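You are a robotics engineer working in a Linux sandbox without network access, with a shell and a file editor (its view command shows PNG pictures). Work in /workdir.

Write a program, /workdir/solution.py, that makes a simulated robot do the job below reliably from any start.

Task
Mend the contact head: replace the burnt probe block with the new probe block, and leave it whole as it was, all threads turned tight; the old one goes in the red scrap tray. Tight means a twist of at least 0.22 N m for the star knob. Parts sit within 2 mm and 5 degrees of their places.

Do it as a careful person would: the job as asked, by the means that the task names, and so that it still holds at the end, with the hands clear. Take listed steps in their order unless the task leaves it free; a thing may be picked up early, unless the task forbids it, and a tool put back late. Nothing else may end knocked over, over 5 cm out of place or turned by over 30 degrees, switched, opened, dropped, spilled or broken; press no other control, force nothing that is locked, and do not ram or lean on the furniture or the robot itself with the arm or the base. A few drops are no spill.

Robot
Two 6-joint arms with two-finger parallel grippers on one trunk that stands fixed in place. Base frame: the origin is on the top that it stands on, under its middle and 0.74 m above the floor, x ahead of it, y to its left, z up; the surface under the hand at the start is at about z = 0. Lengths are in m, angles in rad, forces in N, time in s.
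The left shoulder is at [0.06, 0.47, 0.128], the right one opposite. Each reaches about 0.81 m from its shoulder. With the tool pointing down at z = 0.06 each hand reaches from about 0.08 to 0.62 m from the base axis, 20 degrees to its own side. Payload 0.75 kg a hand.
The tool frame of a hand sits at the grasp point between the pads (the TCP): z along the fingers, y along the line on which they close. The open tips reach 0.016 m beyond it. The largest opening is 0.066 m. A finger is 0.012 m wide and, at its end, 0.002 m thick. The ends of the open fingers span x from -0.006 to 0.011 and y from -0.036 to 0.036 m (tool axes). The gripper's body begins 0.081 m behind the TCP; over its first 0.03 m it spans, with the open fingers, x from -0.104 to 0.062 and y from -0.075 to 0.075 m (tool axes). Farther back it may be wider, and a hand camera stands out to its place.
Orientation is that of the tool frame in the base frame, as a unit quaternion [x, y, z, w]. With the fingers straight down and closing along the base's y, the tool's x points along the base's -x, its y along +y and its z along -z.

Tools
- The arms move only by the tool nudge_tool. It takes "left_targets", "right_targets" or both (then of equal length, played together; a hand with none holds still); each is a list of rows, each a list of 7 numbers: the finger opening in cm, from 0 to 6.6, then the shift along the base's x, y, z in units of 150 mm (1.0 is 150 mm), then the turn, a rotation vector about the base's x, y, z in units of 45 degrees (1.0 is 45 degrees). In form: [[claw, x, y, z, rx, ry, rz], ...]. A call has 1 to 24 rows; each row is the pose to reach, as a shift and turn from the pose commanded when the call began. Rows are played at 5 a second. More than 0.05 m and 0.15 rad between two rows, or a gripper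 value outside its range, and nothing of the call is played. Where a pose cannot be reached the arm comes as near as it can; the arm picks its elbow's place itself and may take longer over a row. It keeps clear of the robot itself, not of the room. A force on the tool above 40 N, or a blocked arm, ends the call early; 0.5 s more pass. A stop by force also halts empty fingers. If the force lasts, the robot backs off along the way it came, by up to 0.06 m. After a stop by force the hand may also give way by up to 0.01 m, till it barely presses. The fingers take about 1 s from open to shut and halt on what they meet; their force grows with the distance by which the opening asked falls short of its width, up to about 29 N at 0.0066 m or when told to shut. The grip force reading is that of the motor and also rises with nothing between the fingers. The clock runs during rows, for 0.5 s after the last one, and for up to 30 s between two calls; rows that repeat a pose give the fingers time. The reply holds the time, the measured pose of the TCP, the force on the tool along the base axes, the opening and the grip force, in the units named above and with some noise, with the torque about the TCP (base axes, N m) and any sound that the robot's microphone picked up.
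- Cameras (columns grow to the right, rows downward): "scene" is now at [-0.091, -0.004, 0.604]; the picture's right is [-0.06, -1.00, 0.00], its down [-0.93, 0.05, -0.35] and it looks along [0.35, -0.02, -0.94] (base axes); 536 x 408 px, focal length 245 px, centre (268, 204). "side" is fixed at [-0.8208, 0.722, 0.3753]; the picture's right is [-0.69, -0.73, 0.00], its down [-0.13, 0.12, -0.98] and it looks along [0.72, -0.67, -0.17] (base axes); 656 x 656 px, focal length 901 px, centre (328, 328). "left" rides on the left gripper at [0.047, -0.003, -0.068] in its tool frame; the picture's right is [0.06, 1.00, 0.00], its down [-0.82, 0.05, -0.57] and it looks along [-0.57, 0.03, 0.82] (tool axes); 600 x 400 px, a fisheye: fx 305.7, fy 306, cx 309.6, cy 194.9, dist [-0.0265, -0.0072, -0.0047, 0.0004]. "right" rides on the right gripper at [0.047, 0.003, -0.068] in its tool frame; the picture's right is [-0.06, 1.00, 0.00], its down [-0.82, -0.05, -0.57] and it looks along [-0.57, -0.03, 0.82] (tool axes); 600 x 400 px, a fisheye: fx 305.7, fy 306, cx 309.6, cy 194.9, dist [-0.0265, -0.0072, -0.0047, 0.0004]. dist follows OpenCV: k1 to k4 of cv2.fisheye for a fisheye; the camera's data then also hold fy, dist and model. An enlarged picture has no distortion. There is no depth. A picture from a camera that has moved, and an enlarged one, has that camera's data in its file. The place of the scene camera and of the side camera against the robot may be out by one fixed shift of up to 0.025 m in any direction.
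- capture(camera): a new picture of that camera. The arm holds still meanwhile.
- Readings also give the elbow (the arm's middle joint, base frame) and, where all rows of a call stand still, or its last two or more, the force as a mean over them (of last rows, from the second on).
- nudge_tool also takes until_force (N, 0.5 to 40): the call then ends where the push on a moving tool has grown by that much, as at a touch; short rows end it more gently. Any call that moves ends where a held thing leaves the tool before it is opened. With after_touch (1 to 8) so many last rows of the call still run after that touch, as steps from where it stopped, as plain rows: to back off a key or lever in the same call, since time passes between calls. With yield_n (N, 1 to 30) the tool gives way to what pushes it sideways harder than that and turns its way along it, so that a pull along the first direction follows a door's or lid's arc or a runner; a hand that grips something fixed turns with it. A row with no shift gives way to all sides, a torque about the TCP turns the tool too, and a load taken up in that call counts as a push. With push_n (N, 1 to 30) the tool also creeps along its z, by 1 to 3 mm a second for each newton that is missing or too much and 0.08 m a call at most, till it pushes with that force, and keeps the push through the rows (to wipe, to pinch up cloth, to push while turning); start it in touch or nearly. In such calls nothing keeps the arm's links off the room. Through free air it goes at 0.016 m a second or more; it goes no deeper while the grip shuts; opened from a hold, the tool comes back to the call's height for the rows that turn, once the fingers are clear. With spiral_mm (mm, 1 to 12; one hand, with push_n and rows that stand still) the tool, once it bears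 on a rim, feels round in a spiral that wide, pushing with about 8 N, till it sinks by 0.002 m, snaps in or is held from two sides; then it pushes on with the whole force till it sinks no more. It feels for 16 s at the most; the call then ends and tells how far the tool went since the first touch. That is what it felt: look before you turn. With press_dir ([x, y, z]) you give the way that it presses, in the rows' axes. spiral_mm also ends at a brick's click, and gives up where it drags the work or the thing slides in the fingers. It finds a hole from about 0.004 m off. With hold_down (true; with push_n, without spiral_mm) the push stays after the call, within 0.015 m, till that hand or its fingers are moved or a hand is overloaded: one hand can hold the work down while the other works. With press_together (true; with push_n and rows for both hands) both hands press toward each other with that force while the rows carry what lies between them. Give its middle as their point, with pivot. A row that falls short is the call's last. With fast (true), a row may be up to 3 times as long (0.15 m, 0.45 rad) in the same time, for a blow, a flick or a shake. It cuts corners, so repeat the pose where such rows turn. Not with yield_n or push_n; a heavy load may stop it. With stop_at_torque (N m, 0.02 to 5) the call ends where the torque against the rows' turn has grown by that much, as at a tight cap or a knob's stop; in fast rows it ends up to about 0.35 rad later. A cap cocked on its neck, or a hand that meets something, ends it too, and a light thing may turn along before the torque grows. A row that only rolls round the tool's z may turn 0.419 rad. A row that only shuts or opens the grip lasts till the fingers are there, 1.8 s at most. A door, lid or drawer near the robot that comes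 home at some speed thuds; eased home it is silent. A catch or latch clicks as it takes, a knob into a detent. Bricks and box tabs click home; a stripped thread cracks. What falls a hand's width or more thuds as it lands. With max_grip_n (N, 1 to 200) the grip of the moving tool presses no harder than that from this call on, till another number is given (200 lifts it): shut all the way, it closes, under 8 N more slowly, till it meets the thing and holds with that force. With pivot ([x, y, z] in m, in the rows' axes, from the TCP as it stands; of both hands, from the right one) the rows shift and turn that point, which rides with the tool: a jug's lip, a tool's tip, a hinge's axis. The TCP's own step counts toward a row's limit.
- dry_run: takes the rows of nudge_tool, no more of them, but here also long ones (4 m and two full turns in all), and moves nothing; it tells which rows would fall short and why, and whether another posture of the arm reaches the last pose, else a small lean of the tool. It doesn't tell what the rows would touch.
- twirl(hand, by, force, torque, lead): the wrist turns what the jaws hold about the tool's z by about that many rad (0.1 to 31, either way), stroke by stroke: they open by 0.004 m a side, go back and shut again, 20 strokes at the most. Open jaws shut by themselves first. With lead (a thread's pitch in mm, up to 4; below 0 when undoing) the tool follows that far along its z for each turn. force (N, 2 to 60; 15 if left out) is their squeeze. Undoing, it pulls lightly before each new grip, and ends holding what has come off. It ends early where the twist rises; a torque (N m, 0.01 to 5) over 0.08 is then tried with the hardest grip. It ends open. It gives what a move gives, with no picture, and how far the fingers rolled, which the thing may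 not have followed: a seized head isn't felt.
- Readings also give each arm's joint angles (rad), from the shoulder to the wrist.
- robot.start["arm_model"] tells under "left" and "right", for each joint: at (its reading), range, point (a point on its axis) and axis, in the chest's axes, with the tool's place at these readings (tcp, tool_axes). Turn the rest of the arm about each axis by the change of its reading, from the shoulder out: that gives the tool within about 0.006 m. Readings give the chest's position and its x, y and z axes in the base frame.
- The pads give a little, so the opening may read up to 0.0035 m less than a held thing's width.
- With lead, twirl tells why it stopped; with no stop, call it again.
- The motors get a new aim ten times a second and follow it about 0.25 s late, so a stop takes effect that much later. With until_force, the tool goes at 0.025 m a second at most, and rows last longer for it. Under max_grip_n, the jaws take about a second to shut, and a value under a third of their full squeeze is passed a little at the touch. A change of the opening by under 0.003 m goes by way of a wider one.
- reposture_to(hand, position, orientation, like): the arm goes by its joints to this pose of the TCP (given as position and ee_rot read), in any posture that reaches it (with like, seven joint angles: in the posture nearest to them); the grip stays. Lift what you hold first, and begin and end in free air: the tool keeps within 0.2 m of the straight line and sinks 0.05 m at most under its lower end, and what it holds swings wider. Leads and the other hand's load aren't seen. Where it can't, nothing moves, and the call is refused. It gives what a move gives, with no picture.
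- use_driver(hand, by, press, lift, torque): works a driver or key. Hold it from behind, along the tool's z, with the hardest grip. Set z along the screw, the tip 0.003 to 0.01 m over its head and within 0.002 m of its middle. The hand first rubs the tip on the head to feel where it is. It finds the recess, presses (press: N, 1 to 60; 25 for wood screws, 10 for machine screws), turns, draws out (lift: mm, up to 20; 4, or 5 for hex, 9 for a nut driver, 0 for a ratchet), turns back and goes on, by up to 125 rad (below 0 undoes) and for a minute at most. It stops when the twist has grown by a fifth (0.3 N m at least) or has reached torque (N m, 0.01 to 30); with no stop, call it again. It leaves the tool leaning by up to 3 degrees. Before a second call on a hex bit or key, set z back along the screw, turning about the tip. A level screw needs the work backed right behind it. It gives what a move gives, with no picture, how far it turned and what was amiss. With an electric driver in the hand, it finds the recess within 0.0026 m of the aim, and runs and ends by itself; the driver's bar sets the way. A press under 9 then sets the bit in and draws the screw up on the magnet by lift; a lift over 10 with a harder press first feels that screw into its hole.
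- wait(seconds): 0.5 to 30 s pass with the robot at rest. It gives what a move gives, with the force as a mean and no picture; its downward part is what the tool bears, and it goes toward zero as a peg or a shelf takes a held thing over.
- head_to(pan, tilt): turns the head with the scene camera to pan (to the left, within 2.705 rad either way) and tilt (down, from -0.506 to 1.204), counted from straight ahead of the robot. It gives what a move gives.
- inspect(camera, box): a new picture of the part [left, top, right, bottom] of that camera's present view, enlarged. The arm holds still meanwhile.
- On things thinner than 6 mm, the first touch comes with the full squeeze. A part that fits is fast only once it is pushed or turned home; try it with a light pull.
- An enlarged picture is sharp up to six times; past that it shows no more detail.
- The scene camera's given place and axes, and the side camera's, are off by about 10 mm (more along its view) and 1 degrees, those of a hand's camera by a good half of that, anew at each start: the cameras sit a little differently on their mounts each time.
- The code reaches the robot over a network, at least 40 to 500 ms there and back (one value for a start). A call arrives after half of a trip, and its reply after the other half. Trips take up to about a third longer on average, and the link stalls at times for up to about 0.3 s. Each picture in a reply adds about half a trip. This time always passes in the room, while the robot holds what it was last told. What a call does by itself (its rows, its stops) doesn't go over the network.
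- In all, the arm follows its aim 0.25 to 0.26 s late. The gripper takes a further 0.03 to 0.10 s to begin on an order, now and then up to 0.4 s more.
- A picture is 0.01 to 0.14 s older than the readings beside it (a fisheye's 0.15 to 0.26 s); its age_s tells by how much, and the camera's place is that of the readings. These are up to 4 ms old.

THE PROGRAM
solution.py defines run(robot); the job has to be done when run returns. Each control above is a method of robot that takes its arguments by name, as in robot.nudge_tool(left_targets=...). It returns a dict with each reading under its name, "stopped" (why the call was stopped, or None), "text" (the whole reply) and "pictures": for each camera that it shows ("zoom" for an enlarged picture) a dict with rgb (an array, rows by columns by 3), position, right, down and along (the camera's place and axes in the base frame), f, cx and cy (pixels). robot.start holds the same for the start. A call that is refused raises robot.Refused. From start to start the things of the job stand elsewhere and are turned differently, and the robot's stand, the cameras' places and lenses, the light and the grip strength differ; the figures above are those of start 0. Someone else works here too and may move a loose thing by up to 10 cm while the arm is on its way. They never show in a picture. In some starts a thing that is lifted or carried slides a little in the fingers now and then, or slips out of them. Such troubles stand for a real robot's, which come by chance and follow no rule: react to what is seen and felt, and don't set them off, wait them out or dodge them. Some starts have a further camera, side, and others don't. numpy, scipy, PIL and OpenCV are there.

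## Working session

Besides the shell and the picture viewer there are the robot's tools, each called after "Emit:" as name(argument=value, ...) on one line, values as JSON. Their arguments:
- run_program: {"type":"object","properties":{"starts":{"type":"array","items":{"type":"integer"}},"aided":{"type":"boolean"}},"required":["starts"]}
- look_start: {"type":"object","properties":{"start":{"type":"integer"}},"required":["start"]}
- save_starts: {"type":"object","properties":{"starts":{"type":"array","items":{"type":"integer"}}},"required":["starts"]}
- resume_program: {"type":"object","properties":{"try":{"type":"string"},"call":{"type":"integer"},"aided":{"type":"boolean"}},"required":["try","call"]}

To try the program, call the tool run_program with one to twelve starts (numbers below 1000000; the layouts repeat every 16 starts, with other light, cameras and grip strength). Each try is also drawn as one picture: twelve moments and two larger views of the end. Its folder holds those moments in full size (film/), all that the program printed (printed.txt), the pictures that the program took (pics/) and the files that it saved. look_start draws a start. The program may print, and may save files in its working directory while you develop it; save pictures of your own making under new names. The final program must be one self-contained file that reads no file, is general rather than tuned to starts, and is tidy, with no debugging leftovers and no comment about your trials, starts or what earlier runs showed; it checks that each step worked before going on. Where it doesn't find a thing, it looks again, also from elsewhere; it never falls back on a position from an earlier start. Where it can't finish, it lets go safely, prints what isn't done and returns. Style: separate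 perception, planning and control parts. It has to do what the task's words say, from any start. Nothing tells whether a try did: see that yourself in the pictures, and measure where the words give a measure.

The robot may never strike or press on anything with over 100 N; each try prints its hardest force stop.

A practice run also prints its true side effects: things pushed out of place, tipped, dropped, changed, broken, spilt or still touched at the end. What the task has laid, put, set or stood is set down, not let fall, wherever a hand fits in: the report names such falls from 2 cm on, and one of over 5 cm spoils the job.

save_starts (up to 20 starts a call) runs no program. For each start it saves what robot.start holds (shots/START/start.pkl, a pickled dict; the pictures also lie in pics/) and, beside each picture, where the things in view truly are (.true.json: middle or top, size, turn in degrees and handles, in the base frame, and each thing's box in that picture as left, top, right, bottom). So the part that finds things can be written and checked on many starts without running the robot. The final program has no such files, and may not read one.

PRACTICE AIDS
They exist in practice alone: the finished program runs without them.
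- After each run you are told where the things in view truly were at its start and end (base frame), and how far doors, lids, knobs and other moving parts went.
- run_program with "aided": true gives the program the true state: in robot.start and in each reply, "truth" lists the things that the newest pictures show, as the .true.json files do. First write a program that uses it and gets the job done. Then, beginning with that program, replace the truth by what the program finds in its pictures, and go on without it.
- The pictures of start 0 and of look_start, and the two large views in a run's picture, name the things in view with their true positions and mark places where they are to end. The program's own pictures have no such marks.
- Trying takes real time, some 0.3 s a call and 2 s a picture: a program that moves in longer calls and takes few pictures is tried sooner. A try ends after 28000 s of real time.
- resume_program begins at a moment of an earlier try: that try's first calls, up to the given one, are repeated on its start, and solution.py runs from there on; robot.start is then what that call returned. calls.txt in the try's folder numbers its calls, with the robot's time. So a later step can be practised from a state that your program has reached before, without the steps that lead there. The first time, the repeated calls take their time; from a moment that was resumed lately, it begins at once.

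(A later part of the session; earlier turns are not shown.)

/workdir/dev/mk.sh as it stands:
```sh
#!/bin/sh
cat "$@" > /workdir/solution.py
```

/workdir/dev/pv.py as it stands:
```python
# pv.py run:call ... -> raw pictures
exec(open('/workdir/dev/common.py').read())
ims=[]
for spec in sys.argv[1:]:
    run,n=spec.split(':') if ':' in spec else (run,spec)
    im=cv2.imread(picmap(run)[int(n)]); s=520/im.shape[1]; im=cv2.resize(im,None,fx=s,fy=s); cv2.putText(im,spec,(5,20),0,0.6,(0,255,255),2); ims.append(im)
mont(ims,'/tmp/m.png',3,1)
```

Emit:
run_program(starts=[1008,1010,1011,1013,1014,1016], aided=true)

```text
start 1008: the program ran to its end; ended at 727 s after 651 calls; force stops 0; side effects: none; picture: runs/040_start1008/film.png
truly, at the start (base frame, m): new probe block middle [0.03, -0.282, 0.017], turned -54.0 degrees; clamp bar middle [0.18, -0.077, 0.054], turned -90.0 degrees; star knob middle [0.18, -0.074, 0.073], turned -90.0 degrees; burnt probe block middle [0.18, -0.022, 0.051], turned -90.0 degrees; scrap tray top [0.175, 0.2, 0.004], turned -90.0 degrees; leaflet middle [0.424, -0.088, 0.133], turned -80.0 degrees; red scrap tray middle [0.175, 0.2, 0.018], turned -90.0 degrees
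truly, at the end (base frame, m): new probe block middle [0.18, -0.022, 0.051], turned -90.0 degrees; clamp bar middle [0.18, -0.077, 0.054], turned -90.0 degrees; star knob middle [0.18, -0.074, 0.072], turned 115.0 degrees; burnt probe block middle [0.176, 0.2, 0.021], turned -89.0 degrees; scrap tray top [0.175, 0.2, 0.004], turned -90.0 degrees; red scrap tray middle [0.175, 0.2, 0.018], turned -90.0 degrees; leaflet middle [0.424, -0.088, 0.133], turned -80.0 degrees
the star knob is tight at about 0.44 N m
the contact head is mended

start 1010: the program ran to its end; ended at 733 s after 677 calls; force stops 0; side effects: none; picture: runs/040_start1010/film.png
truly, at the start (base frame, m): new probe block middle [0.269, -0.108, 0.017], turned 34.0 degrees; clamp bar middle [0.18, -0.077, 0.054], turned -90.0 degrees; star knob middle [0.18, -0.074, 0.073], turned -90.0 degrees; burnt probe block middle [0.18, -0.022, 0.051], turned -90.0 degrees; scrap tray top [0.175, 0.2, 0.004], turned -90.0 degrees; leaflet middle [0.45, 0.044, 0.133], turned -85.0 degrees; red scrap tray middle [0.175, 0.2, 0.018], turned -90.0 degrees
truly, at the end (base frame, m): new probe block middle [0.18, -0.022, 0.051], turned -90.0 degrees; clamp bar middle [0.18, -0.077, 0.054], turned -90.0 degrees; star knob middle [0.18, -0.074, 0.072], turned 115.0 degrees; burnt probe block middle [0.176, 0.199, 0.021], turned -89.0 degrees; scrap tray top [0.175, 0.2, 0.004], turned -90.0 degrees; red scrap tray middle [0.175, 0.2, 0.018], turned -90.0 degrees
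the star knob is tight at about 0.41 N m
the contact head is mended

start 1011: the program ran to its end; ended at 699 s after 645 calls; force stops 0; side effects: none; picture: runs/040_start1011/film.png
truly, at the start (base frame, m): new probe block middle [0.067, -0.131, 0.017], turned -171.0 degrees; clamp bar middle [0.13, -0.027, 0.054], turned -90.0 degrees; star knob middle [0.13, -0.024, 0.073], turned -90.0 degrees; burnt probe block middle [0.13, 0.028, 0.051], turned -90.0 degrees; scrap tray top [0.125, 0.25, 0.004], turned -90.0 degrees; leaflet middle [0.346, -0.005, 0.133], turned -86.0 degrees; red scrap tray middle [0.125, 0.25, 0.018], turned -90.0 degrees
truly, at the end (base frame, m): new probe block middle [0.13, 0.028, 0.051], turned -90.0 degrees; clamp bar middle [0.13, -0.027, 0.054], turned -90.0 degrees; star knob middle [0.13, -0.024, 0.072], turned 114.0 degrees; burnt probe block middle [0.126, 0.251, 0.021], turned -89.0 degrees; scrap tray top [0.125, 0.25, 0.004], turned -90.0 degrees; red scrap tray middle [0.125, 0.25, 0.018], turned -90.0 degrees; leaflet middle [0.346, -0.005, 0.133], turned -86.0 degrees
the star knob is tight at about 0.44 N m
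the contact head is mended

start 1013: the program ran to its end; ended at 734 s after 669 calls; force stops 0; side effects: none; picture: runs/040_start1013/film.png
truly, at the start (base frame, m): new probe block middle [0.163, -0.257, 0.017], turned -5.0 degrees; clamp bar middle [0.18, -0.077, 0.054], turned -90.0 degrees; star knob middle [0.18, -0.074, 0.073], turned -90.0 degrees; burnt probe block middle [0.18, -0.022, 0.051], turned -90.0 degrees; scrap tray top [0.175, 0.2, 0.004], turned -90.0 degrees; leaflet middle [0.47, -0.019, 0.133], turned -94.0 degrees; red scrap tray middle [0.175, 0.2, 0.018], turned -90.0 degrees
truly, at the end (base frame, m): new probe block middle [0.18, -0.022, 0.051], turned -90.0 degrees; clamp bar middle [0.18, -0.077, 0.054], turned -90.0 degrees; star knob middle [0.18, -0.074, 0.072], turned 116.0 degrees; burnt probe block middle [0.174, 0.199, 0.021], turned -91.0 degrees; scrap tray top [0.175, 0.2, 0.004], turned -90.0 degrees; red scrap tray middle [0.175, 0.2, 0.018], turned -90.0 degrees
the star knob is not where it was
the star knob is tight at about 0.38 N m
the contact head is mended

start 1014: the program ran to its end; ended at 867 s after 639 calls; force stops 0; side effects: none; picture: runs/040_start1014/film.png
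truly, at the start (base frame, m): new probe block middle [0.304, -0.006, 0.017], turned -12.0 degrees; clamp bar middle [0.18, -0.077, 0.054], turned -90.0 degrees; star knob middle [0.18, -0.074, 0.073], turned -90.0 degrees; burnt probe block middle [0.18, -0.022, 0.051], turned -90.0 degrees; scrap tray top [0.175, 0.2, 0.004], turned -90.0 degrees; leaflet middle [0.483, -0.122, 0.133], turned -87.0 degrees; red scrap tray middle [0.175, 0.2, 0.018], turned -90.0 degrees
truly, at the end (base frame, m): new probe block middle [0.18, -0.022, 0.051], turned -90.0 degrees; clamp bar middle [0.18, -0.077, 0.054], turned -90.0 degrees; star knob middle [0.18, -0.074, 0.072], turned 110.0 degrees; burnt probe block middle [0.168, 0.201, 0.021], turned -88.0 degrees; scrap tray top [0.175, 0.2, 0.004], turned -90.0 degrees; red scrap tray middle [0.175, 0.2, 0.018], turned -90.0 degrees; leaflet middle [0.483, -0.122, 0.133], turned -87.0 degrees
the star knob is tight at about 0.46 N m
the contact head is mended

start 1016: the program ran to its end; ended at 663 s after 632 calls; force stops 0; side effects: none; picture: runs/040_start1016/film.png
truly, at the start (base frame, m): new probe block middle [0.103, -0.296, 0.017], turned -143.0 degrees; clamp bar middle [0.18, -0.077, 0.054], turned -90.0 degrees; star knob middle [0.18, -0.074, 0.073], turned -90.0 degrees; burnt probe block middle [0.18, -0.022, 0.051], turned -90.0 degrees; scrap tray top [0.175, 0.2, 0.004], turned -90.0 degrees; leaflet middle [0.475, -0.08, 0.133], turned -83.0 degrees; red scrap tray middle [0.175, 0.2, 0.018], turned -90.0 degrees
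truly, at the end (base frame, m): new probe block middle [0.18, -0.022, 0.051], turned -90.0 degrees; clamp bar middle [0.18, -0.077, 0.054], turned -90.0 degrees; star knob middle [0.18, -0.074, 0.072], turned 158.0 degrees; burnt probe block middle [0.175, 0.199, 0.021], turned -89.0 degrees; scrap tray top [0.175, 0.2, 0.004], turned -90.0 degrees; red scrap tray middle [0.175, 0.2, 0.018], turned -90.0 degrees; leaflet middle [0.475, -0.08, 0.133], turned -83.0 degrees
the star knob is tight at about 0.43 N m
the contact head is mended
```

```bash
cd /workdir; dev/mk.sh src/*.py; md5sum solution.py old/solution_039.py
```

```text
2df09c7a4374bf9fafac4713b85d97c9  solution.py
2df09c7a4374bf9fafac4713b85d97c9  old/solution_039.py
```

Emit:
run_program(starts=[20010,20011,20012,20013,20014,20015,20016,20017,20018,20019])

```text
start 20010: the program ran to its end; ended at 738 s after 640 calls; force stops 0; side effects: none; picture: runs/041_start20010/film.png
truly, at the start (base frame, m): new probe block middle [0.25, -0.272, 0.017], turned 161.0 degrees; clamp bar middle [0.18, -0.077, 0.054], turned -90.0 degrees; star knob middle [0.18, -0.074, 0.073], turned -90.0 degrees; burnt probe block middle [0.18, -0.022, 0.051], turned -90.0 degrees; scrap tray top [0.175, 0.2, 0.004], turned -90.0 degrees; leaflet middle [0.416, 0.048, 0.133], turned -88.0 degrees; red scrap tray middle [0.175, 0.2, 0.018], turned -90.0 degrees
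truly, at the end (base frame, m): new probe block middle [0.18, -0.022, 0.051], turned -90.0 degrees; clamp bar middle [0.18, -0.077, 0.054], turned -90.0 degrees; star knob middle [0.18, -0.074, 0.072], turned -128.0 degrees; burnt probe block middle [0.174, 0.198, 0.021], turned -91.0 degrees; scrap tray top [0.175, 0.2, 0.004], turned -90.0 degrees; red scrap tray middle [0.175, 0.2, 0.018], turned -90.0 degrees; leaflet middle [0.416, 0.048, 0.133], turned -88.0 degrees
the star knob is tight at about 0.45 N m
the contact head is mended

start 20011: the program ran to its end; ended at 677 s after 659 calls; force stops 0; side effects: none; picture: runs/041_start20011/film.png
truly, at the start (base frame, m): new probe block middle [0.02, -0.306, 0.017], turned -29.0 degrees; clamp bar middle [0.13, -0.077, 0.054], turned -90.0 degrees; star knob middle [0.13, -0.074, 0.073], turned -90.0 degrees; burnt probe block middle [0.13, -0.022, 0.051], turned -90.0 degrees; scrap tray top [0.125, 0.2, 0.004], turned -90.0 degrees; leaflet middle [0.378, -0.156, 0.133], turned -99.0 degrees
truly, at the end (base frame, m): new probe block middle [0.13, -0.022, 0.051], turned -90.0 degrees; clamp bar middle [0.13, -0.077, 0.054], turned -90.0 degrees; star knob middle [0.13, -0.074, 0.072], turned 97.0 degrees; burnt probe block middle [0.125, 0.199, 0.021], turned -90.0 degrees; scrap tray top [0.125, 0.2, 0.004], turned -90.0 degrees; leaflet middle [0.378, -0.156, 0.133], turned -99.0 degrees; red scrap tray middle [0.125, 0.2, 0.018], turned -90.0 degrees
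the star knob is tight at about 0.46 N m
the contact head is mended

start 20012: the program ran to its end; ended at 835 s after 621 calls; force stops 0; side effects: none; picture: runs/041_start20012/film.png
truly, at the start (base frame, m): new probe block middle [0.092, -0.225, 0.017], turned -25.0 degrees; clamp bar middle [0.18, -0.077, 0.054], turned -90.0 degrees; star knob middle [0.18, -0.074, 0.073], turned -90.0 degrees; burnt probe block middle [0.18, -0.022, 0.051], turned -90.0 degrees; scrap tray top [0.175, 0.2, 0.004], turned -90.0 degrees; leaflet middle [0.487, -0.089, 0.133], turned -84.0 degrees; red scrap tray middle [0.175, 0.2, 0.018], turned -90.0 degrees
truly, at the end (base frame, m): new probe block middle [0.18, -0.022, 0.051], turned -90.0 degrees; clamp bar middle [0.18, -0.077, 0.054], turned -90.0 degrees; star knob middle [0.18, -0.074, 0.072], turned 118.0 degrees; burnt probe block middle [0.176, 0.2, 0.021], turned -89.0 degrees; scrap tray top [0.175, 0.2, 0.004], turned -90.0 degrees; red scrap tray middle [0.175, 0.2, 0.018], turned -90.0 degrees; leaflet middle [0.487, -0.089, 0.133], turned -84.0 degrees
the star knob is tight at about 0.39 N m
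the contact head is mended

start 20013: the program ran to its end; ended at 788 s after 684 calls; force stops 0; side effects: none; picture: runs/041_start20013/film.png
truly, at the start (base frame, m): new probe block middle [0.173, -0.227, 0.017], turned -75.0 degrees; clamp bar middle [0.13, -0.027, 0.054], turned -90.0 degrees; star knob middle [0.13, -0.024, 0.073], turned -90.0 degrees; burnt probe block middle [0.13, 0.028, 0.051], turned -90.0 degrees; scrap tray top [0.125, 0.25, 0.004], turned -90.0 degrees; leaflet middle [0.359, -0.019, 0.133], turned -97.0 degrees; red scrap tray middle [0.125, 0.25, 0.018], turned -90.0 degrees
truly, at the end (base frame, m): new probe block middle [0.13, 0.028, 0.051], turned -90.0 degrees; clamp bar middle [0.13, -0.027, 0.054], turned -90.0 degrees; star knob middle [0.13, -0.024, 0.072], turned 114.0 degrees; burnt probe block middle [0.124, 0.247, 0.021], turned -88.0 degrees; scrap tray top [0.125, 0.25, 0.004], turned -90.0 degrees; red scrap tray middle [0.125, 0.25, 0.018], turned -90.0 degrees; leaflet middle [0.359, -0.019, 0.133], turned -97.0 degrees
the star knob is tight at about 0.42 N m
the contact head is mended

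start 20014: the program ran to its end; ended at 1126 s after 797 calls; force stops 0; side effects: none; picture: runs/041_start20014/film.png
truly, at the start (base frame, m): new probe block middle [0.116, -0.279, 0.017], turned 177.0 degrees; clamp bar middle [0.18, -0.077, 0.054], turned -90.0 degrees; star knob middle [0.18, -0.074, 0.073], turned -90.0 degrees; burnt probe block middle [0.18, -0.022, 0.051], turned -90.0 degrees; scrap tray top [0.175, 0.2, 0.004], turned -90.0 degrees; leaflet middle [0.424, -0.048, 0.133], turned -108.0 degrees; red scrap tray middle [0.175, 0.2, 0.018], turned -90.0 degrees
truly, at the end (base frame, m): new probe block middle [0.18, -0.022, 0.051], turned -90.0 degrees; clamp bar middle [0.18, -0.077, 0.054], turned -90.0 degrees; star knob middle [0.18, -0.074, 0.072], turned 114.0 degrees; burnt probe block middle [0.174, 0.205, 0.021], turned -151.0 degrees; scrap tray top [0.174, 0.207, 0.004], turned -94.0 degrees; red scrap tray middle [0.174, 0.207, 0.018], turned -94.0 degrees; leaflet middle [0.424, -0.048, 0.133], turned -108.0 degrees
the burnt probe block slipped out of the fingers
the burnt probe block is not where it was
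no way was found to grip the burnt probe block
the burnt probe block slipped out of the fingers
the new probe block slipped out of the fingers
the star knob is tight at about 0.44 N m
the contact head is mended

start 20015: the program ran to its end; ended at 680 s after 620 calls; force stops 0; side effects: none; picture: runs/041_start20015/film.png
truly, at the start (base frame, m): new probe block middle [0.171, -0.224, 0.017], turned -88.0 degrees; clamp bar middle [0.13, -0.077, 0.054], turned -90.0 degrees; star knob middle [0.13, -0.074, 0.073], turned -90.0 degrees; burnt probe block middle [0.13, -0.022, 0.051], turned -90.0 degrees; scrap tray top [0.125, 0.2, 0.004], turned -90.0 degrees; leaflet middle [0.365, 0.068, 0.133], turned -98.0 degrees; red scrap tray middle [0.125, 0.2, 0.018], turned -90.0 degrees
truly, at the end (base frame, m): new probe block middle [0.13, -0.022, 0.051], turned -90.0 degrees; clamp bar middle [0.13, -0.077, 0.054], turned -90.0 degrees; star knob middle [0.13, -0.074, 0.072], turned 99.0 degrees; burnt probe block middle [0.126, 0.2, 0.021], turned -89.0 degrees; scrap tray top [0.125, 0.2, 0.004], turned -90.0 degrees; red scrap tray middle [0.125, 0.2, 0.018], turned -90.0 degrees; leaflet middle [0.365, 0.068, 0.133], turned -98.0 degrees
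the star knob is tight at about 0.41 N m
the contact head is mended

start 20016: the program ran to its end; ended at 899 s after 622 calls; force stops 0; side effects: none; picture: runs/041_start20016/film.png
truly, at the start (base frame, m): new probe block middle [0.03, -0.282, 0.017], turned -54.0 degrees; clamp bar middle [0.18, -0.077, 0.054], turned -90.0 degrees; star knob middle [0.18, -0.074, 0.073], turned -90.0 degrees; burnt probe block middle [0.18, -0.022, 0.051], turned -90.0 degrees; scrap tray top [0.175, 0.2, 0.004], turned -90.0 degrees; leaflet middle [0.424, -0.088, 0.133], turned -80.0 degrees; red scrap tray middle [0.175, 0.2, 0.018], turned -90.0 degrees
truly, at the end (base frame, m): new probe block middle [0.18, -0.022, 0.051], turned -90.0 degrees; clamp bar middle [0.18, -0.077, 0.054], turned -89.0 degrees; star knob middle [0.18, -0.074, 0.072], turned 49.0 degrees; burnt probe block middle [0.177, 0.199, 0.021], turned -89.0 degrees; scrap tray top [0.175, 0.2, 0.004], turned -90.0 degrees; red scrap tray middle [0.175, 0.2, 0.018], turned -90.0 degrees; leaflet middle [0.424, -0.088, 0.133], turned -80.0 degrees
the star knob is tight at about 0.55 N m
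the contact head is mended

start 20017: the program ran to its end; ended at 822 s after 685 calls; force stops 0; side effects: none; picture: runs/041_start20017/film.png
truly, at the start (base frame, m): new probe block middle [0.116, -0.343, 0.017], turned 132.0 degrees; clamp bar middle [0.13, -0.077, 0.054], turned -90.0 degrees; star knob middle [0.13, -0.074, 0.073], turned -90.0 degrees; burnt probe block middle [0.13, -0.022, 0.051], turned -90.0 degrees; scrap tray top [0.125, 0.2, 0.004], turned -90.0 degrees
truly, at the end (base frame, m): new probe block middle [0.13, -0.022, 0.051], turned -90.0 degrees; clamp bar middle [0.13, -0.077, 0.054], turned -90.0 degrees; star knob middle [0.13, -0.074, 0.072], turned 59.0 degrees; burnt probe block middle [0.126, 0.197, 0.021], turned -89.0 degrees; scrap tray top [0.125, 0.2, 0.004], turned -90.0 degrees; red scrap tray middle [0.125, 0.2, 0.018], turned -90.0 degrees; leaflet middle [0.406, 0.054, 0.133], turned -95.0 degrees
the star knob is tight at about 0.41 N m
the contact head is mended

start 20018: the program ran to its end; ended at 828 s after 627 calls; force stops 0; side effects: none; picture: runs/041_start20018/film.png
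truly, at the start (base frame, m): new probe block middle [0.269, -0.108, 0.017], turned 34.0 degrees; clamp bar middle [0.18, -0.077, 0.054], turned -90.0 degrees; star knob middle [0.18, -0.074, 0.073], turned -90.0 degrees; burnt probe block middle [0.18, -0.022, 0.051], turned -90.0 degrees; scrap tray top [0.175, 0.2, 0.004], turned -90.0 degrees; leaflet middle [0.449, 0.044, 0.133], turned -85.0 degrees; red scrap tray middle [0.175, 0.2, 0.018], turned -90.0 degrees
truly, at the end (base frame, m): new probe block middle [0.18, -0.022, 0.051], turned -90.0 degrees; clamp bar middle [0.18, -0.077, 0.054], turned -90.0 degrees; star knob middle [0.18, -0.074, 0.072], turned 116.0 degrees; burnt probe block middle [0.175, 0.2, 0.021], turned -89.0 degrees; scrap tray top [0.175, 0.2, 0.004], turned -90.0 degrees; red scrap tray middle [0.175, 0.2, 0.018], turned -90.0 degrees
the star knob is tight at about 0.45 N m
the contact head is mended

start 20019: the program ran to its end; ended at 882 s after 794 calls; force stops 1, the hardest at 47 N; side effects: none; picture: runs/041_start20019/film.png
truly, at the start (base frame, m): new probe block middle [0.068, -0.131, 0.017], turned -171.0 degrees; clamp bar middle [0.13, -0.027, 0.054], turned -90.0 degrees; star knob middle [0.13, -0.024, 0.073], turned -90.0 degrees; burnt probe block middle [0.13, 0.028, 0.051], turned -90.0 degrees; scrap tray top [0.125, 0.25, 0.004], turned -90.0 degrees; leaflet middle [0.346, -0.005, 0.133], turned -86.0 degrees; red scrap tray middle [0.125, 0.25, 0.018], turned -90.0 degrees
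truly, at the end (base frame, m): new probe block middle [0.13, 0.028, 0.051], turned -90.0 degrees; clamp bar middle [0.13, -0.027, 0.054], turned -90.0 degrees; star knob middle [0.13, -0.024, 0.072], turned 110.0 degrees; burnt probe block middle [0.126, 0.25, 0.021], turned -89.0 degrees; scrap tray top [0.125, 0.25, 0.004], turned -90.0 degrees; red scrap tray middle [0.125, 0.25, 0.018], turned -90.0 degrees; leaflet middle [0.346, -0.005, 0.133], turned -86.0 degrees
the star knob slipped out of the fingers
the right arm was stopped: stopped in row 1 (right hand): the force on the tool passed its limit at 47 N (the readings are from after the stop); the commanded pose is now the measured one
the star knob is tight at about 0.48 N m
the contact head is mended
```

```bash
cd /workdir; cp solution.py old/solution_041.py; python3 - <<'E'
L=[l.split() for l in open('/workdir/runs/041_start20019/calls.txt')]
# show where scene pictures (captures) were taken: a search follows each slip
print([(l[0],l[1]) for l in L if l[-1]=='capture'])
E
ls runs/041_start20019/pics | wc -l
```

```text
[('6', '9.3'), ('8', '13.9'), ('10', '14.6'), ('186', '259.2')]
204
```

View /workdir/runs/041_start20019/film.png

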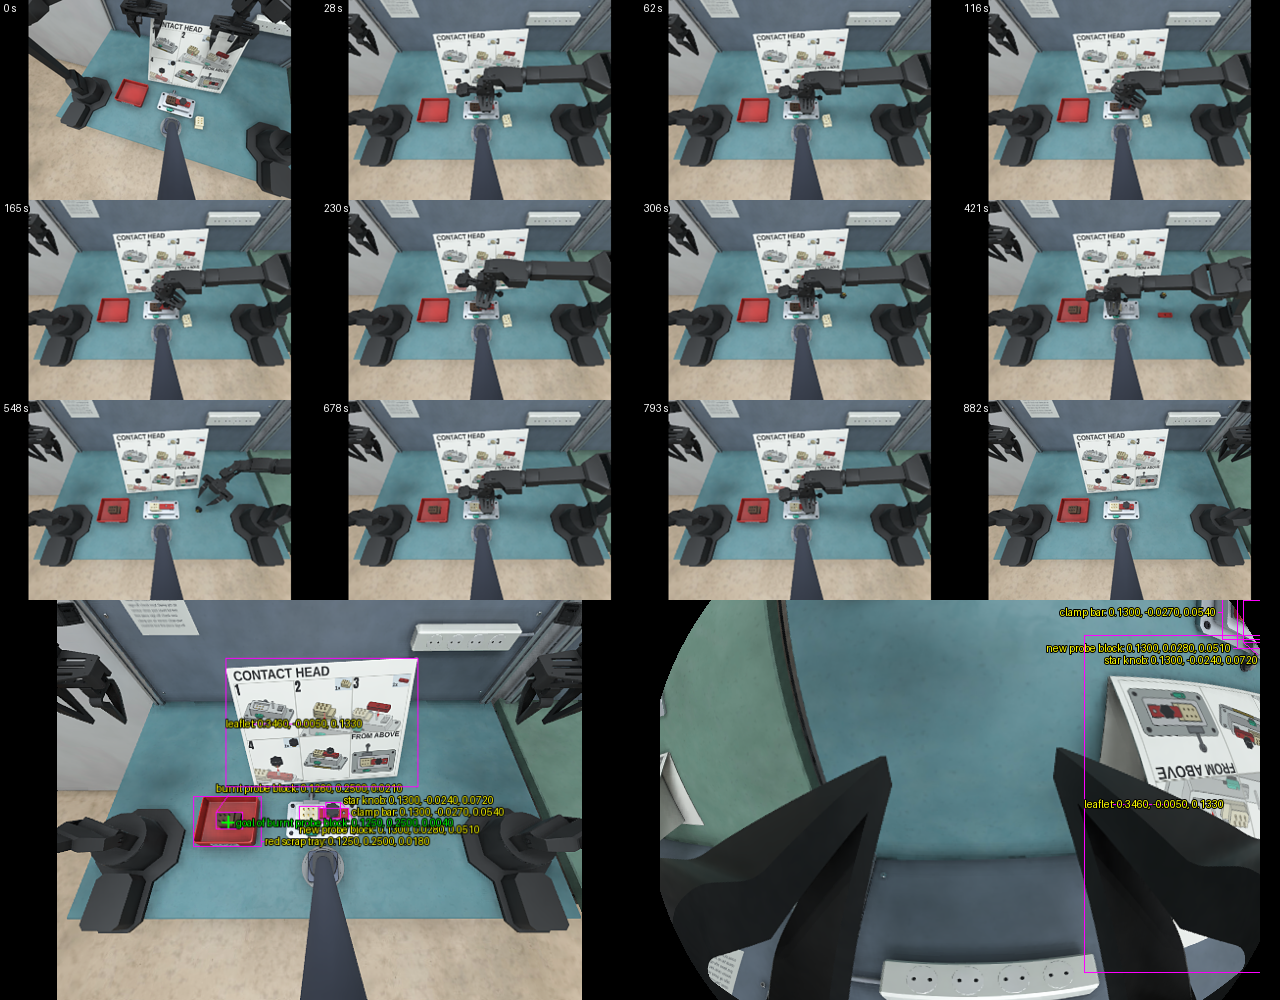

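```bash
cd /workdir && python3 - <<'E'
L=[l.split() for l in open('/workdir/runs/041_start20019/calls.txt')]
t0=0; out=[]
for l in L:
    t=float(l[1])
    if 505<t<640: out.append('%s%s%s'%(l[0],{'nudge_tool':'n','inspect':'I','dry_run':'d'}.get(l[-1],l[-1]),'(%.1f)'%(t-t0) if l[-1]=='nudge_tool' else ''))
    t0=t
print(' '.join(out))
E
```

```text
454n(0.9) 455n(0.8) 456n(0.9) 457I 458n(0.9) 459n(1.3) 460n(0.8) 461n(0.9) 462n(0.8) 463n(0.8) 464I 465d 466d 467n(1.0) 468n(5.5) 469n(1.2) 470n(0.8) 471I 472n(0.9) 473n(0.9) 474n(0.8) 475n(0.8) 476n(0.9) 477n(0.8) 478n(0.8) 479n(0.9) 480n(0.8) 481n(0.9) 482n(1.0) 483n(1.0) 484n(0.9) 485n(0.8) 486n(0.9) 487I 488I 489d 490n(0.9) 491d 492n(0.9) 493n(2.8) 494n(0.8) 495I 496d 497n(1.1) 498n(0.8) 499I 500n(1.1) 501n(0.8) 502n(0.8) 503n(0.9) 504I 505n(1.0) 506n(0.9) 507n(1.2) 508n(0.9) 509n(0.8) 510n(0.8) 511n(0.9) 512I 513d 514d 515n(1.0) 516n(3.6) 517n(0.9) 518I 519n(1.0) 520n(0.9) 521n(1.0) 522n(0.9) 523n(0.8) 524n(0.8) 525n(0.9) 526n(1.0) 527n(0.8) 528n(0.9) 529n(0.8) 530n(0.9) 531I 532d 533n(1.1) 534d 535n(4.0) 536n(0.9) 537I 538d 539n(1.0) 540n(0.8) 541I 542n(1.0) 543n(0.9) 544n(0.8) 545n(0.9) 546I 547n(1.5) 548n(0.8) 549n(1.3) 550n(0.8) 551n(0.8) 552n(0.9) 553n(0.8) 554I 555d 556n(0.9) 557n(2.0) 558I 559n(2.0) 560n(0.8) 561n(0.9) 562I 563n(1.0) 564n(0.8) 565n(0.9) 566I 567n(1.2) 568n(0.9) 569n(0.8) 570n(0.8) 571n(0.9) 572n(0.8) 573n(0.9) 574n(0.8) 575n(0.8) 576n(0.9) 577n(0.8) 578n(0.9) 579n(0.8) 580I 581n(1.1) 582n(1.2) 583n(0.9) 584n(0.8) 585n(0.8) 586n(0.9) 587I 588n(1.1) 589d 590n(0.8) 591I 592n(1.0) 593n(0.8) 594n(0.9) 595n(0.8) 596I 597n(1.1) 598n(0.9) 599n(0.8) 600n(0.8) 601n(1.3) 602n(2.2) 603n(1.1)
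```

```bash
cd /workdir && python3 - <<'E'
L=[l.split() for l in open('/workdir/runs/041_start20019/calls.txt')]
t0=0; out=''
for l in L:
    t=float(l[1]); n=int(l[0])
    if 172<n<458 or n>596:
        if l[-1]=='nudge_tool': out+=str(min(int(t-t0),9)) if t-t0>=1.0 else '.'
        elif l[-1]=='dry_run': out+='d'
        else: out+=' [%s] '%l[0]
    t0=t
print(out)
E
```

```text
dd.2.11.1d3.. [186]  [187]  [188]  [189]  [190]  [191] 3dd21 [197] d1d2 [202] d.. [206] 1.. [210] 1.1....... [221] dd.2.1 [228] 1.........1.... [244] d.3..d3. [253]  [254] d.d1 [259] d1 [262] 1... [267] 1.1..1... [277] dd.2.. [284] ..........1.... [300] d3.d1d3. [309] d.. [313] 1... [318] 1...... [326] d12. [331] 1.1 [335] 1.. [339] 1.......... [351] 11...1 [358] d1d.2.1 [366] d1 [369] .. [372] 1..... [379] d12 [383] 1 [385] 1.. [389] 1................... [410] 11.... [417] d1d3. [423] d1. [427] .1..111d.d12. [441] d.d. [446] d.. [450] 1..... [457] 1...1213...1214...1213. [620] 1...1214...1213...1213. [644] 1...1213...12131..1213. [668] 1...1213...1213..12141 [691] 1...1213..1213...12131 [714] 1.1213. [722] 1...11..............131 [746] 11..............113. [767] 1...11......1....d1. [788] d [790] d [792] d4
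```

```bash
cd /workdir && sed -n 426,436p runs/041_start20019/calls.txt | tr '\n' ';'; python3 dev/pv.py 041_start20019:417 041_start20019:423 041_start20019:427 041_start20019:441 041_start20019:446 041_start20019:450
```

```text
426 482.6 s nudge_tool;427 482.8 s inspect;428 483.7 s nudge_tool;429 484.8 s nudge_tool;430 485.6 s nudge_tool;431 486.4 s nudge_tool;432 487.5 s nudge_tool;433 488.5 s nudge_tool;434 489.6 s nudge_tool;435 490.6 s dry_run;436 491.5 s nudge_tool;
```

View /tmp/m.png

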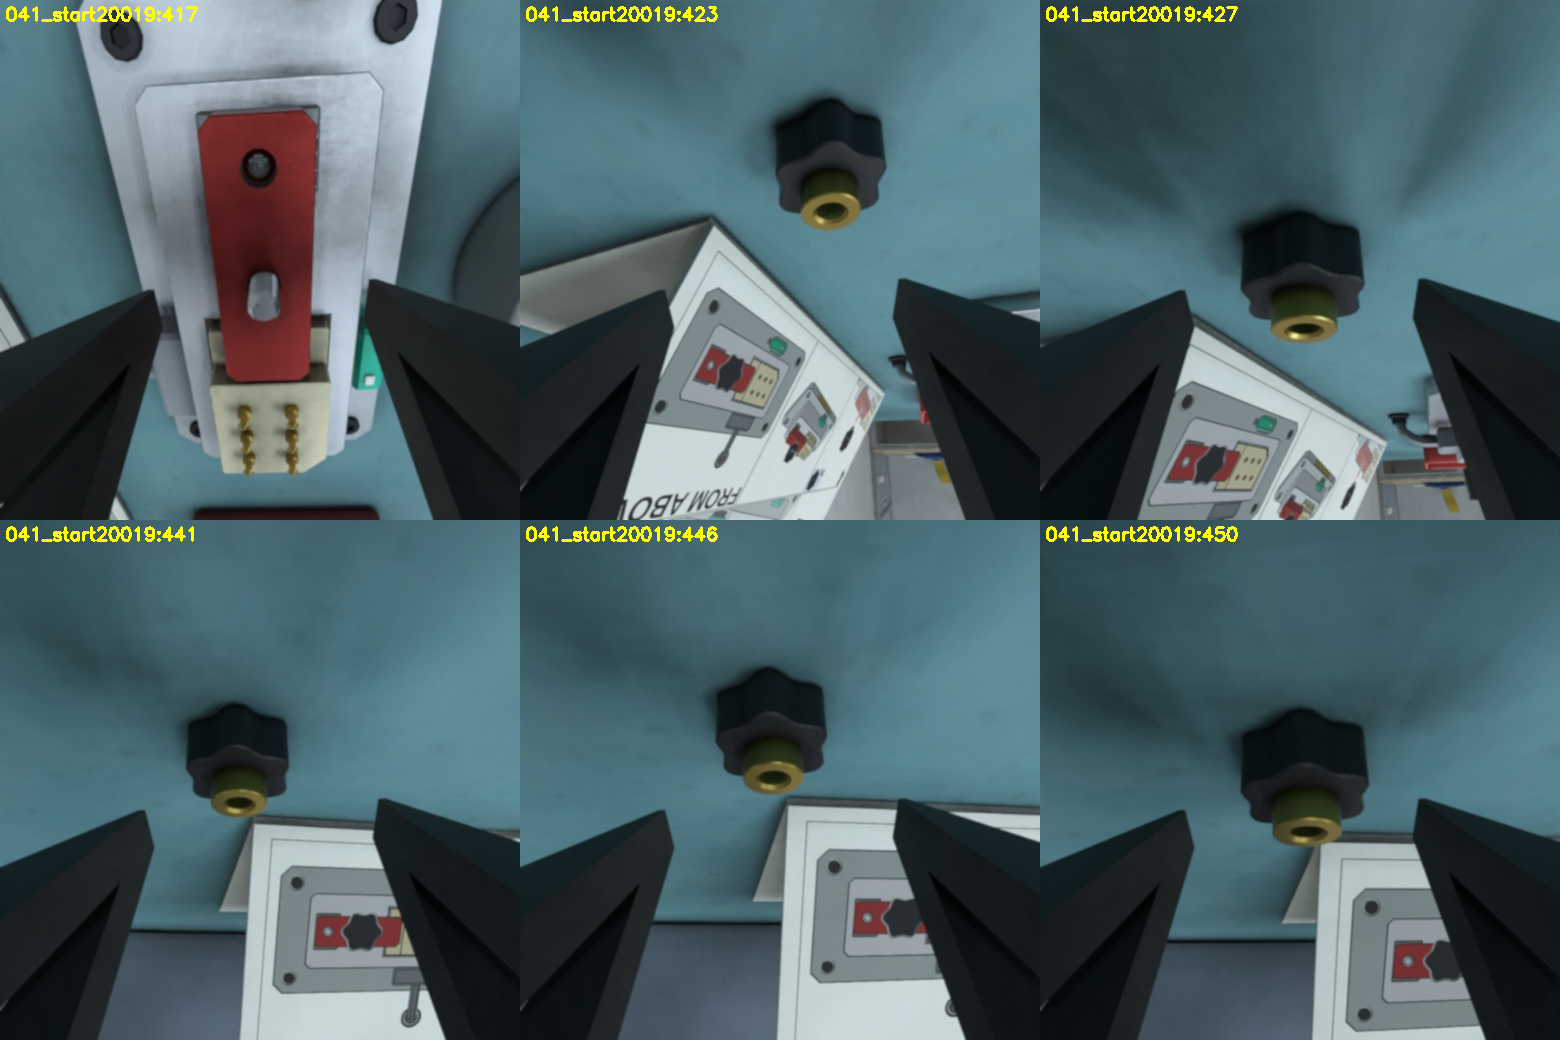

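```bash
cd /workdir && cat > solution.py <<'E'
def run(robot):
    s=robot.start
    print('\n'.join(l for l in s['text'].split('\n') if not l.startswith(('left','chest','head')))[:900])
    robot.inspect(camera='scene',box=[250,100,536,330])
    robot.capture(camera='right')
    try: robot.capture(camera='side')
    except Exception as e: print(e)
E
```

```text
(no output)
```

Emit:
resume_program(try="041_start20019", call=432, aided=true)

```text
start 20019: the program ran to its end; ended at 483 s after 3 calls; force stops 1, the hardest at 50 N; side effects: none; picture: runs/042_start20019/film.png
truly, at the start (base frame, m): new probe block middle [0.068, -0.131, 0.017], turned -171.0 degrees; clamp bar middle [0.13, -0.027, 0.054], turned -90.0 degrees; star knob middle [0.13, -0.024, 0.073], turned -90.0 degrees; burnt probe block middle [0.13, 0.028, 0.051], turned -90.0 degrees; scrap tray top [0.125, 0.25, 0.004], turned -90.0 degrees; leaflet middle [0.346, -0.005, 0.133], turned -86.0 degrees; red scrap tray middle [0.125, 0.25, 0.018], turned -90.0 degrees
truly, at the end (base frame, m): new probe block middle [0.13, 0.028, 0.051], turned -90.0 degrees; clamp bar middle [0.13, -0.027, 0.054], turned -90.0 degrees; star knob middle [0.178, -0.16, 0.013], turned 149.0 degrees; burnt probe block middle [0.127, 0.25, 0.021], turned -88.0 degrees; scrap tray top [0.125, 0.25, 0.004], turned -90.0 degrees; leaflet middle [0.346, -0.005, 0.133], turned -86.0 degrees; red scrap tray middle [0.125, 0.25, 0.018], turned -90.0 degrees
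time: 482.4
right_position: [0.2096, -0.244, 0.0184]
right_ee_rot: [-0.606, 0.738, 0.188, 0.229]
right_ft_force: [0.3, 1.8, 0.4]
right_wrist_torque: [0.03, 0.02, -0.05]
right_gripper_width: 0.0512
right_grasp_force: 0.3
right_joint angles: [0.733, -0.173, 0.0, 2.733, 1.36, 0.354, -1.899]
right_elbow: [0.0633, -0.4683, 0.4332]
right joints allow a turn about the tool's z of: [3.491, -1.047]
stops so far: 1, the hardest at 50 N
stopped in row 1 (right hand): the force on the tool passed its limit at 50 N (the readings are from after the stop); the commanded pose is now the measured one
```

```bash
cd /workdir && ls runs/042_start20019/pics/*.png; python3 - <<'E'
import cv2,glob,numpy as np
fs=[f for f in sorted(glob.glob('/workdir/runs/042_start20019/pics/*.png'))][-3:]
ims=[cv2.imread(f) for f in fs]; ims=[cv2.resize(i,None,fx=480/i.shape[0],fy=480/i.shape[0]) for i in ims]
cv2.imwrite('/tmp/m.png',np.hstack(ims))
E
```

```text
runs/042_start20019/pics/478_zoom.png
runs/042_start20019/pics/479_right.png
runs/042_start20019/pics/480_side.png
```

View /tmp/m.png

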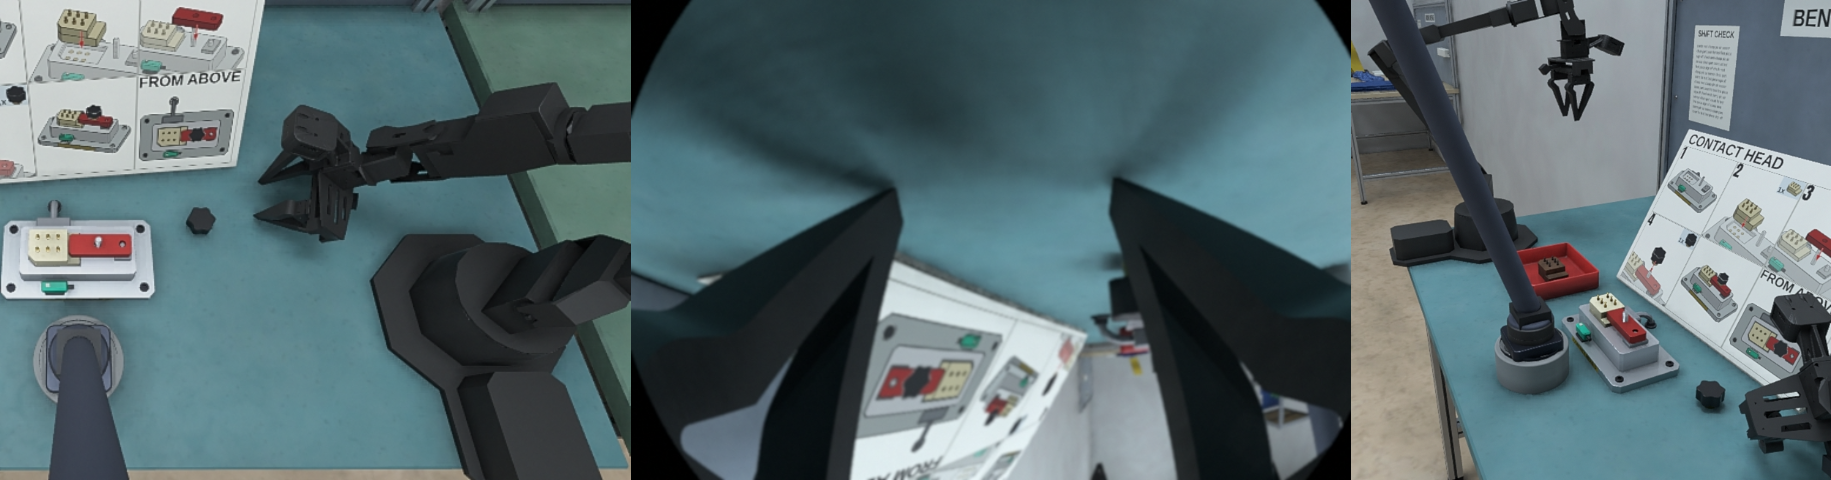

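```bash
cd /workdir && cat > solution.py <<'E'
def run(robot):
    s=robot.start
    print(s['right_position'],s['right_ft_force'],s['right_wrist_torque'],s['right_joint angles'],s['stopped'])
E
```

```text
(no output)
```

Emit:
resume_program(try="041_start20019", call=431)

```text
start 20019: the program ran to its end; ended at 481 s after 0 calls; force stops 0; side effects: none; picture: runs/043_start20019/film.png
truly, at the start (base frame, m): new probe block middle [0.068, -0.131, 0.017], turned -171.0 degrees; clamp bar middle [0.13, -0.027, 0.054], turned -90.0 degrees; star knob middle [0.13, -0.024, 0.073], turned -90.0 degrees; burnt probe block middle [0.13, 0.028, 0.051], turned -90.0 degrees; scrap tray top [0.125, 0.25, 0.004], turned -90.0 degrees; leaflet middle [0.346, -0.005, 0.133], turned -86.0 degrees; red scrap tray middle [0.125, 0.25, 0.018], turned -90.0 degrees
truly, at the end (base frame, m): new probe block middle [0.13, 0.028, 0.051], turned -90.0 degrees; clamp bar middle [0.13, -0.027, 0.054], turned -90.0 degrees; star knob middle [0.178, -0.16, 0.013], turned 149.0 degrees; burnt probe block middle [0.127, 0.25, 0.021], turned -88.0 degrees; scrap tray top [0.125, 0.25, 0.004], turned -90.0 degrees; leaflet middle [0.346, -0.005, 0.133], turned -86.0 degrees; red scrap tray middle [0.125, 0.25, 0.018], turned -90.0 degrees
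[0.2093, -0.2454, 0.0184] [-9.1, -22.0, 23.8] [-0.24, 0.81, 0.6] [0.73, -0.175, 0.0, 2.733, 1.337, 0.358, -1.881] None
```

Emit:
resume_program(try="041_start20019", call=430)

```text
start 20019: the program ran to its end; ended at 481 s after 0 calls; force stops 0; side effects: none; picture: runs/044_start20019/film.png
truly, at the start (base frame, m): new probe block middle [0.068, -0.131, 0.017], turned -171.0 degrees; clamp bar middle [0.13, -0.027, 0.054], turned -90.0 degrees; star knob middle [0.13, -0.024, 0.073], turned -90.0 degrees; burnt probe block middle [0.13, 0.028, 0.051], turned -90.0 degrees; scrap tray top [0.125, 0.25, 0.004], turned -90.0 degrees; leaflet middle [0.346, -0.005, 0.133], turned -86.0 degrees; red scrap tray middle [0.125, 0.25, 0.018], turned -90.0 degrees
truly, at the end (base frame, m): new probe block middle [0.13, 0.028, 0.051], turned -90.0 degrees; clamp bar middle [0.13, -0.027, 0.054], turned -90.0 degrees; star knob middle [0.178, -0.16, 0.013], turned 149.0 degrees; burnt probe block middle [0.127, 0.25, 0.021], turned -88.0 degrees; scrap tray top [0.125, 0.25, 0.004], turned -90.0 degrees; leaflet middle [0.346, -0.005, 0.133], turned -86.0 degrees; red scrap tray middle [0.125, 0.25, 0.018], turned -90.0 degrees
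[0.2112, -0.2479, 0.0214] [0.0, -0.1, 0.6] [0.0, 0.05, 0.0] [0.712, -0.19, 0.0, 2.733, 1.295, 0.37, -1.834] None
```

Emit:
resume_program(try="041_start20019", call=429)

```text
start 20019: the program ran to its end; ended at 480 s after 0 calls; force stops 0; side effects: none; picture: runs/045_start20019/film.png
truly, at the start (base frame, m): new probe block middle [0.068, -0.131, 0.017], turned -171.0 degrees; clamp bar middle [0.13, -0.027, 0.054], turned -90.0 degrees; star knob middle [0.13, -0.024, 0.073], turned -90.0 degrees; burnt probe block middle [0.13, 0.028, 0.051], turned -90.0 degrees; scrap tray top [0.125, 0.25, 0.004], turned -90.0 degrees; leaflet middle [0.346, -0.005, 0.133], turned -86.0 degrees; red scrap tray middle [0.125, 0.25, 0.018], turned -90.0 degrees
truly, at the end (base frame, m): new probe block middle [0.13, 0.028, 0.051], turned -90.0 degrees; clamp bar middle [0.13, -0.027, 0.054], turned -90.0 degrees; star knob middle [0.178, -0.16, 0.013], turned 149.0 degrees; burnt probe block middle [0.127, 0.25, 0.021], turned -88.0 degrees; scrap tray top [0.125, 0.25, 0.004], turned -90.0 degrees; leaflet middle [0.346, -0.005, 0.133], turned -86.0 degrees; red scrap tray middle [0.125, 0.25, 0.018], turned -90.0 degrees
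[0.2102, -0.2497, 0.028] [-0.3, 0.6, 0.6] [-0.01, 0.04, -0.01] [0.705, -0.227, 0.0, 2.733, 1.211, 0.386, -1.758] None
```

```bash
cd /workdir && cat dev/mk.sh && dev/mk.sh src/*.py && md5sum solution.py old/solution_041.py && wc -l solution.py src/*.py && ls dev old
```

```text
#!/bin/sh
cat "$@" > /workdir/solution.py
2df09c7a4374bf9fafac4713b85d97c9  solution.py
2df09c7a4374bf9fafac4713b85d97c9  old/solution_041.py
  2029 solution.py
   130 src/a_geometry.py
   114 src/b_body.py
   167 src/c_shapes.py
   180 src/d_fit.py
    91 src/e_search.py
   131 src/f_find.py
   276 src/g_track.py
   233 src/h_plan.py
   178 src/i_arm.py
   357 src/j_hand.py
   172 src/k_job.py
  4058 total
dev:
ba0.py
cm.py
common.py
crop.py
dbg.py
dimfit.py
dims1.py
dims2.py
dims3.py
dims4.py
dims5.py
dims6.py
drop.py
drop2.py
e1.py
e10.py
e2.py
e3.py
e4.py
e5.py
e6.py
e7.py
e8.py
e9.py
f1.py
f2.py
f3.py
fing1.py
fl.py
fr1.py
he1.py
kin.py
lg.sh
m0.py
mk.sh
offl.py
ov.py
p1.py
pv.py
res.py
shapes2.py
shapes_param.py
sub.py
t1.py
x1.py
xhand.py
xlib.py

old:
solution_033.py
solution_039.py
solution_041.py
src1
src2
src_v2
src_v3
src_v4
```

```bash
cd /workdir && grep -n "def advance" -A48 solution.py; grep -n "advance(" solution.py
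```

```text
1450:    def advance(self, goal, step, press, way=-UP):
1451-        """Feels its way to the goal along `way`. Gives whether something bars it first."""
1452-        def left():
1453-            return (goal[:3, 3] - self.tool[:3, 3]) @ way
1454-        free = [max(self.push(way), 0.0)]
1455-        for _ in range(int(left() / step) + 10):
1456-            before = left()
1457-            if before < 1.2 * MM:
1458-                break
1459-            self.go(pose(-way * max(before - step, 0)) @ goal)
1460-            if before - left() > min(step, before) / 2:
1461-                free.append(self.push(way))
1462-            elif self.push(way) > np.median(free) + press:
1463-                return True
1464-        return False
1465-
1466-    def draw_up(self, height, pull):
1467-        """Draws the load straight up. Gives False, back at the start, if it is held fast."""
1468-        start, free = self.tool, max(self.push(UP), 0.0)
1469-        for _ in range(int(height / (3 * MM)) + 4):
1470-            risen = self.tool[2, 3] - start[2, 3]
1471-            if risen > height - 2 * MM:
1472-                break
1473-            self.go(raised(start, min(risen + (4 * MM if risen < 3 * MM else 8 * MM), height)))
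1474-            if self.push(UP) > free + pull and self.tool[2, 3] - start[2, 3] < risen + MM:
1475-                self.go(raised(start, -self.push(UP) * 0.4 * MM))
1476-                return False
1477-        return True
1478-
1479-    def withdraw(self, distance=35 * MM):
1480-        """Draws the open fingers back, at first in short steps so that they keep their line."""
1481-        start = self.tool
1482-        for back in (4 * MM, 9 * MM, 16 * MM, distance):
1483-            self.go(backed(start, back))
1484-
1485-    def roll(self, angle, **options):
1486-        """Turns the tool about its own z, clockwise as seen from above."""
1487-        count = int(abs(angle) / 0.3) + 1
1488-        self.follow([self.tool @ upright((0, 0, 0), angle * (k + 1) / count)
1489-                     for k in range(count)], **options)
1490-
1491-    def set_opening(self, opening):
1492-        self.opening = min(opening, FULLY_OPEN)
1493-        self.follow([self.tool])
1494-
1495-    def shut_on(self, part, width, excess=6 * MM):
1496-        self.set_opening(0.0)
1497-        self.held_width = self.tracker.opening
1498-        if not -4 * MM < self.held_width - width < excess:
1450:    def advance(self, goal, step, press, way=-UP):
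1650:        self.advance(goal, 7 * MM, 9, goal[:3, 2])
1694:        if not self.advance(raised(goal, 8 * MM), 8 * MM, 12):
1695:            self.advance(raised(goal, -14 * MM), 2 * MM, 3)
1752:            self.advance(goal(rest - 5 * MM, aside), 2 * MM, 8)
```

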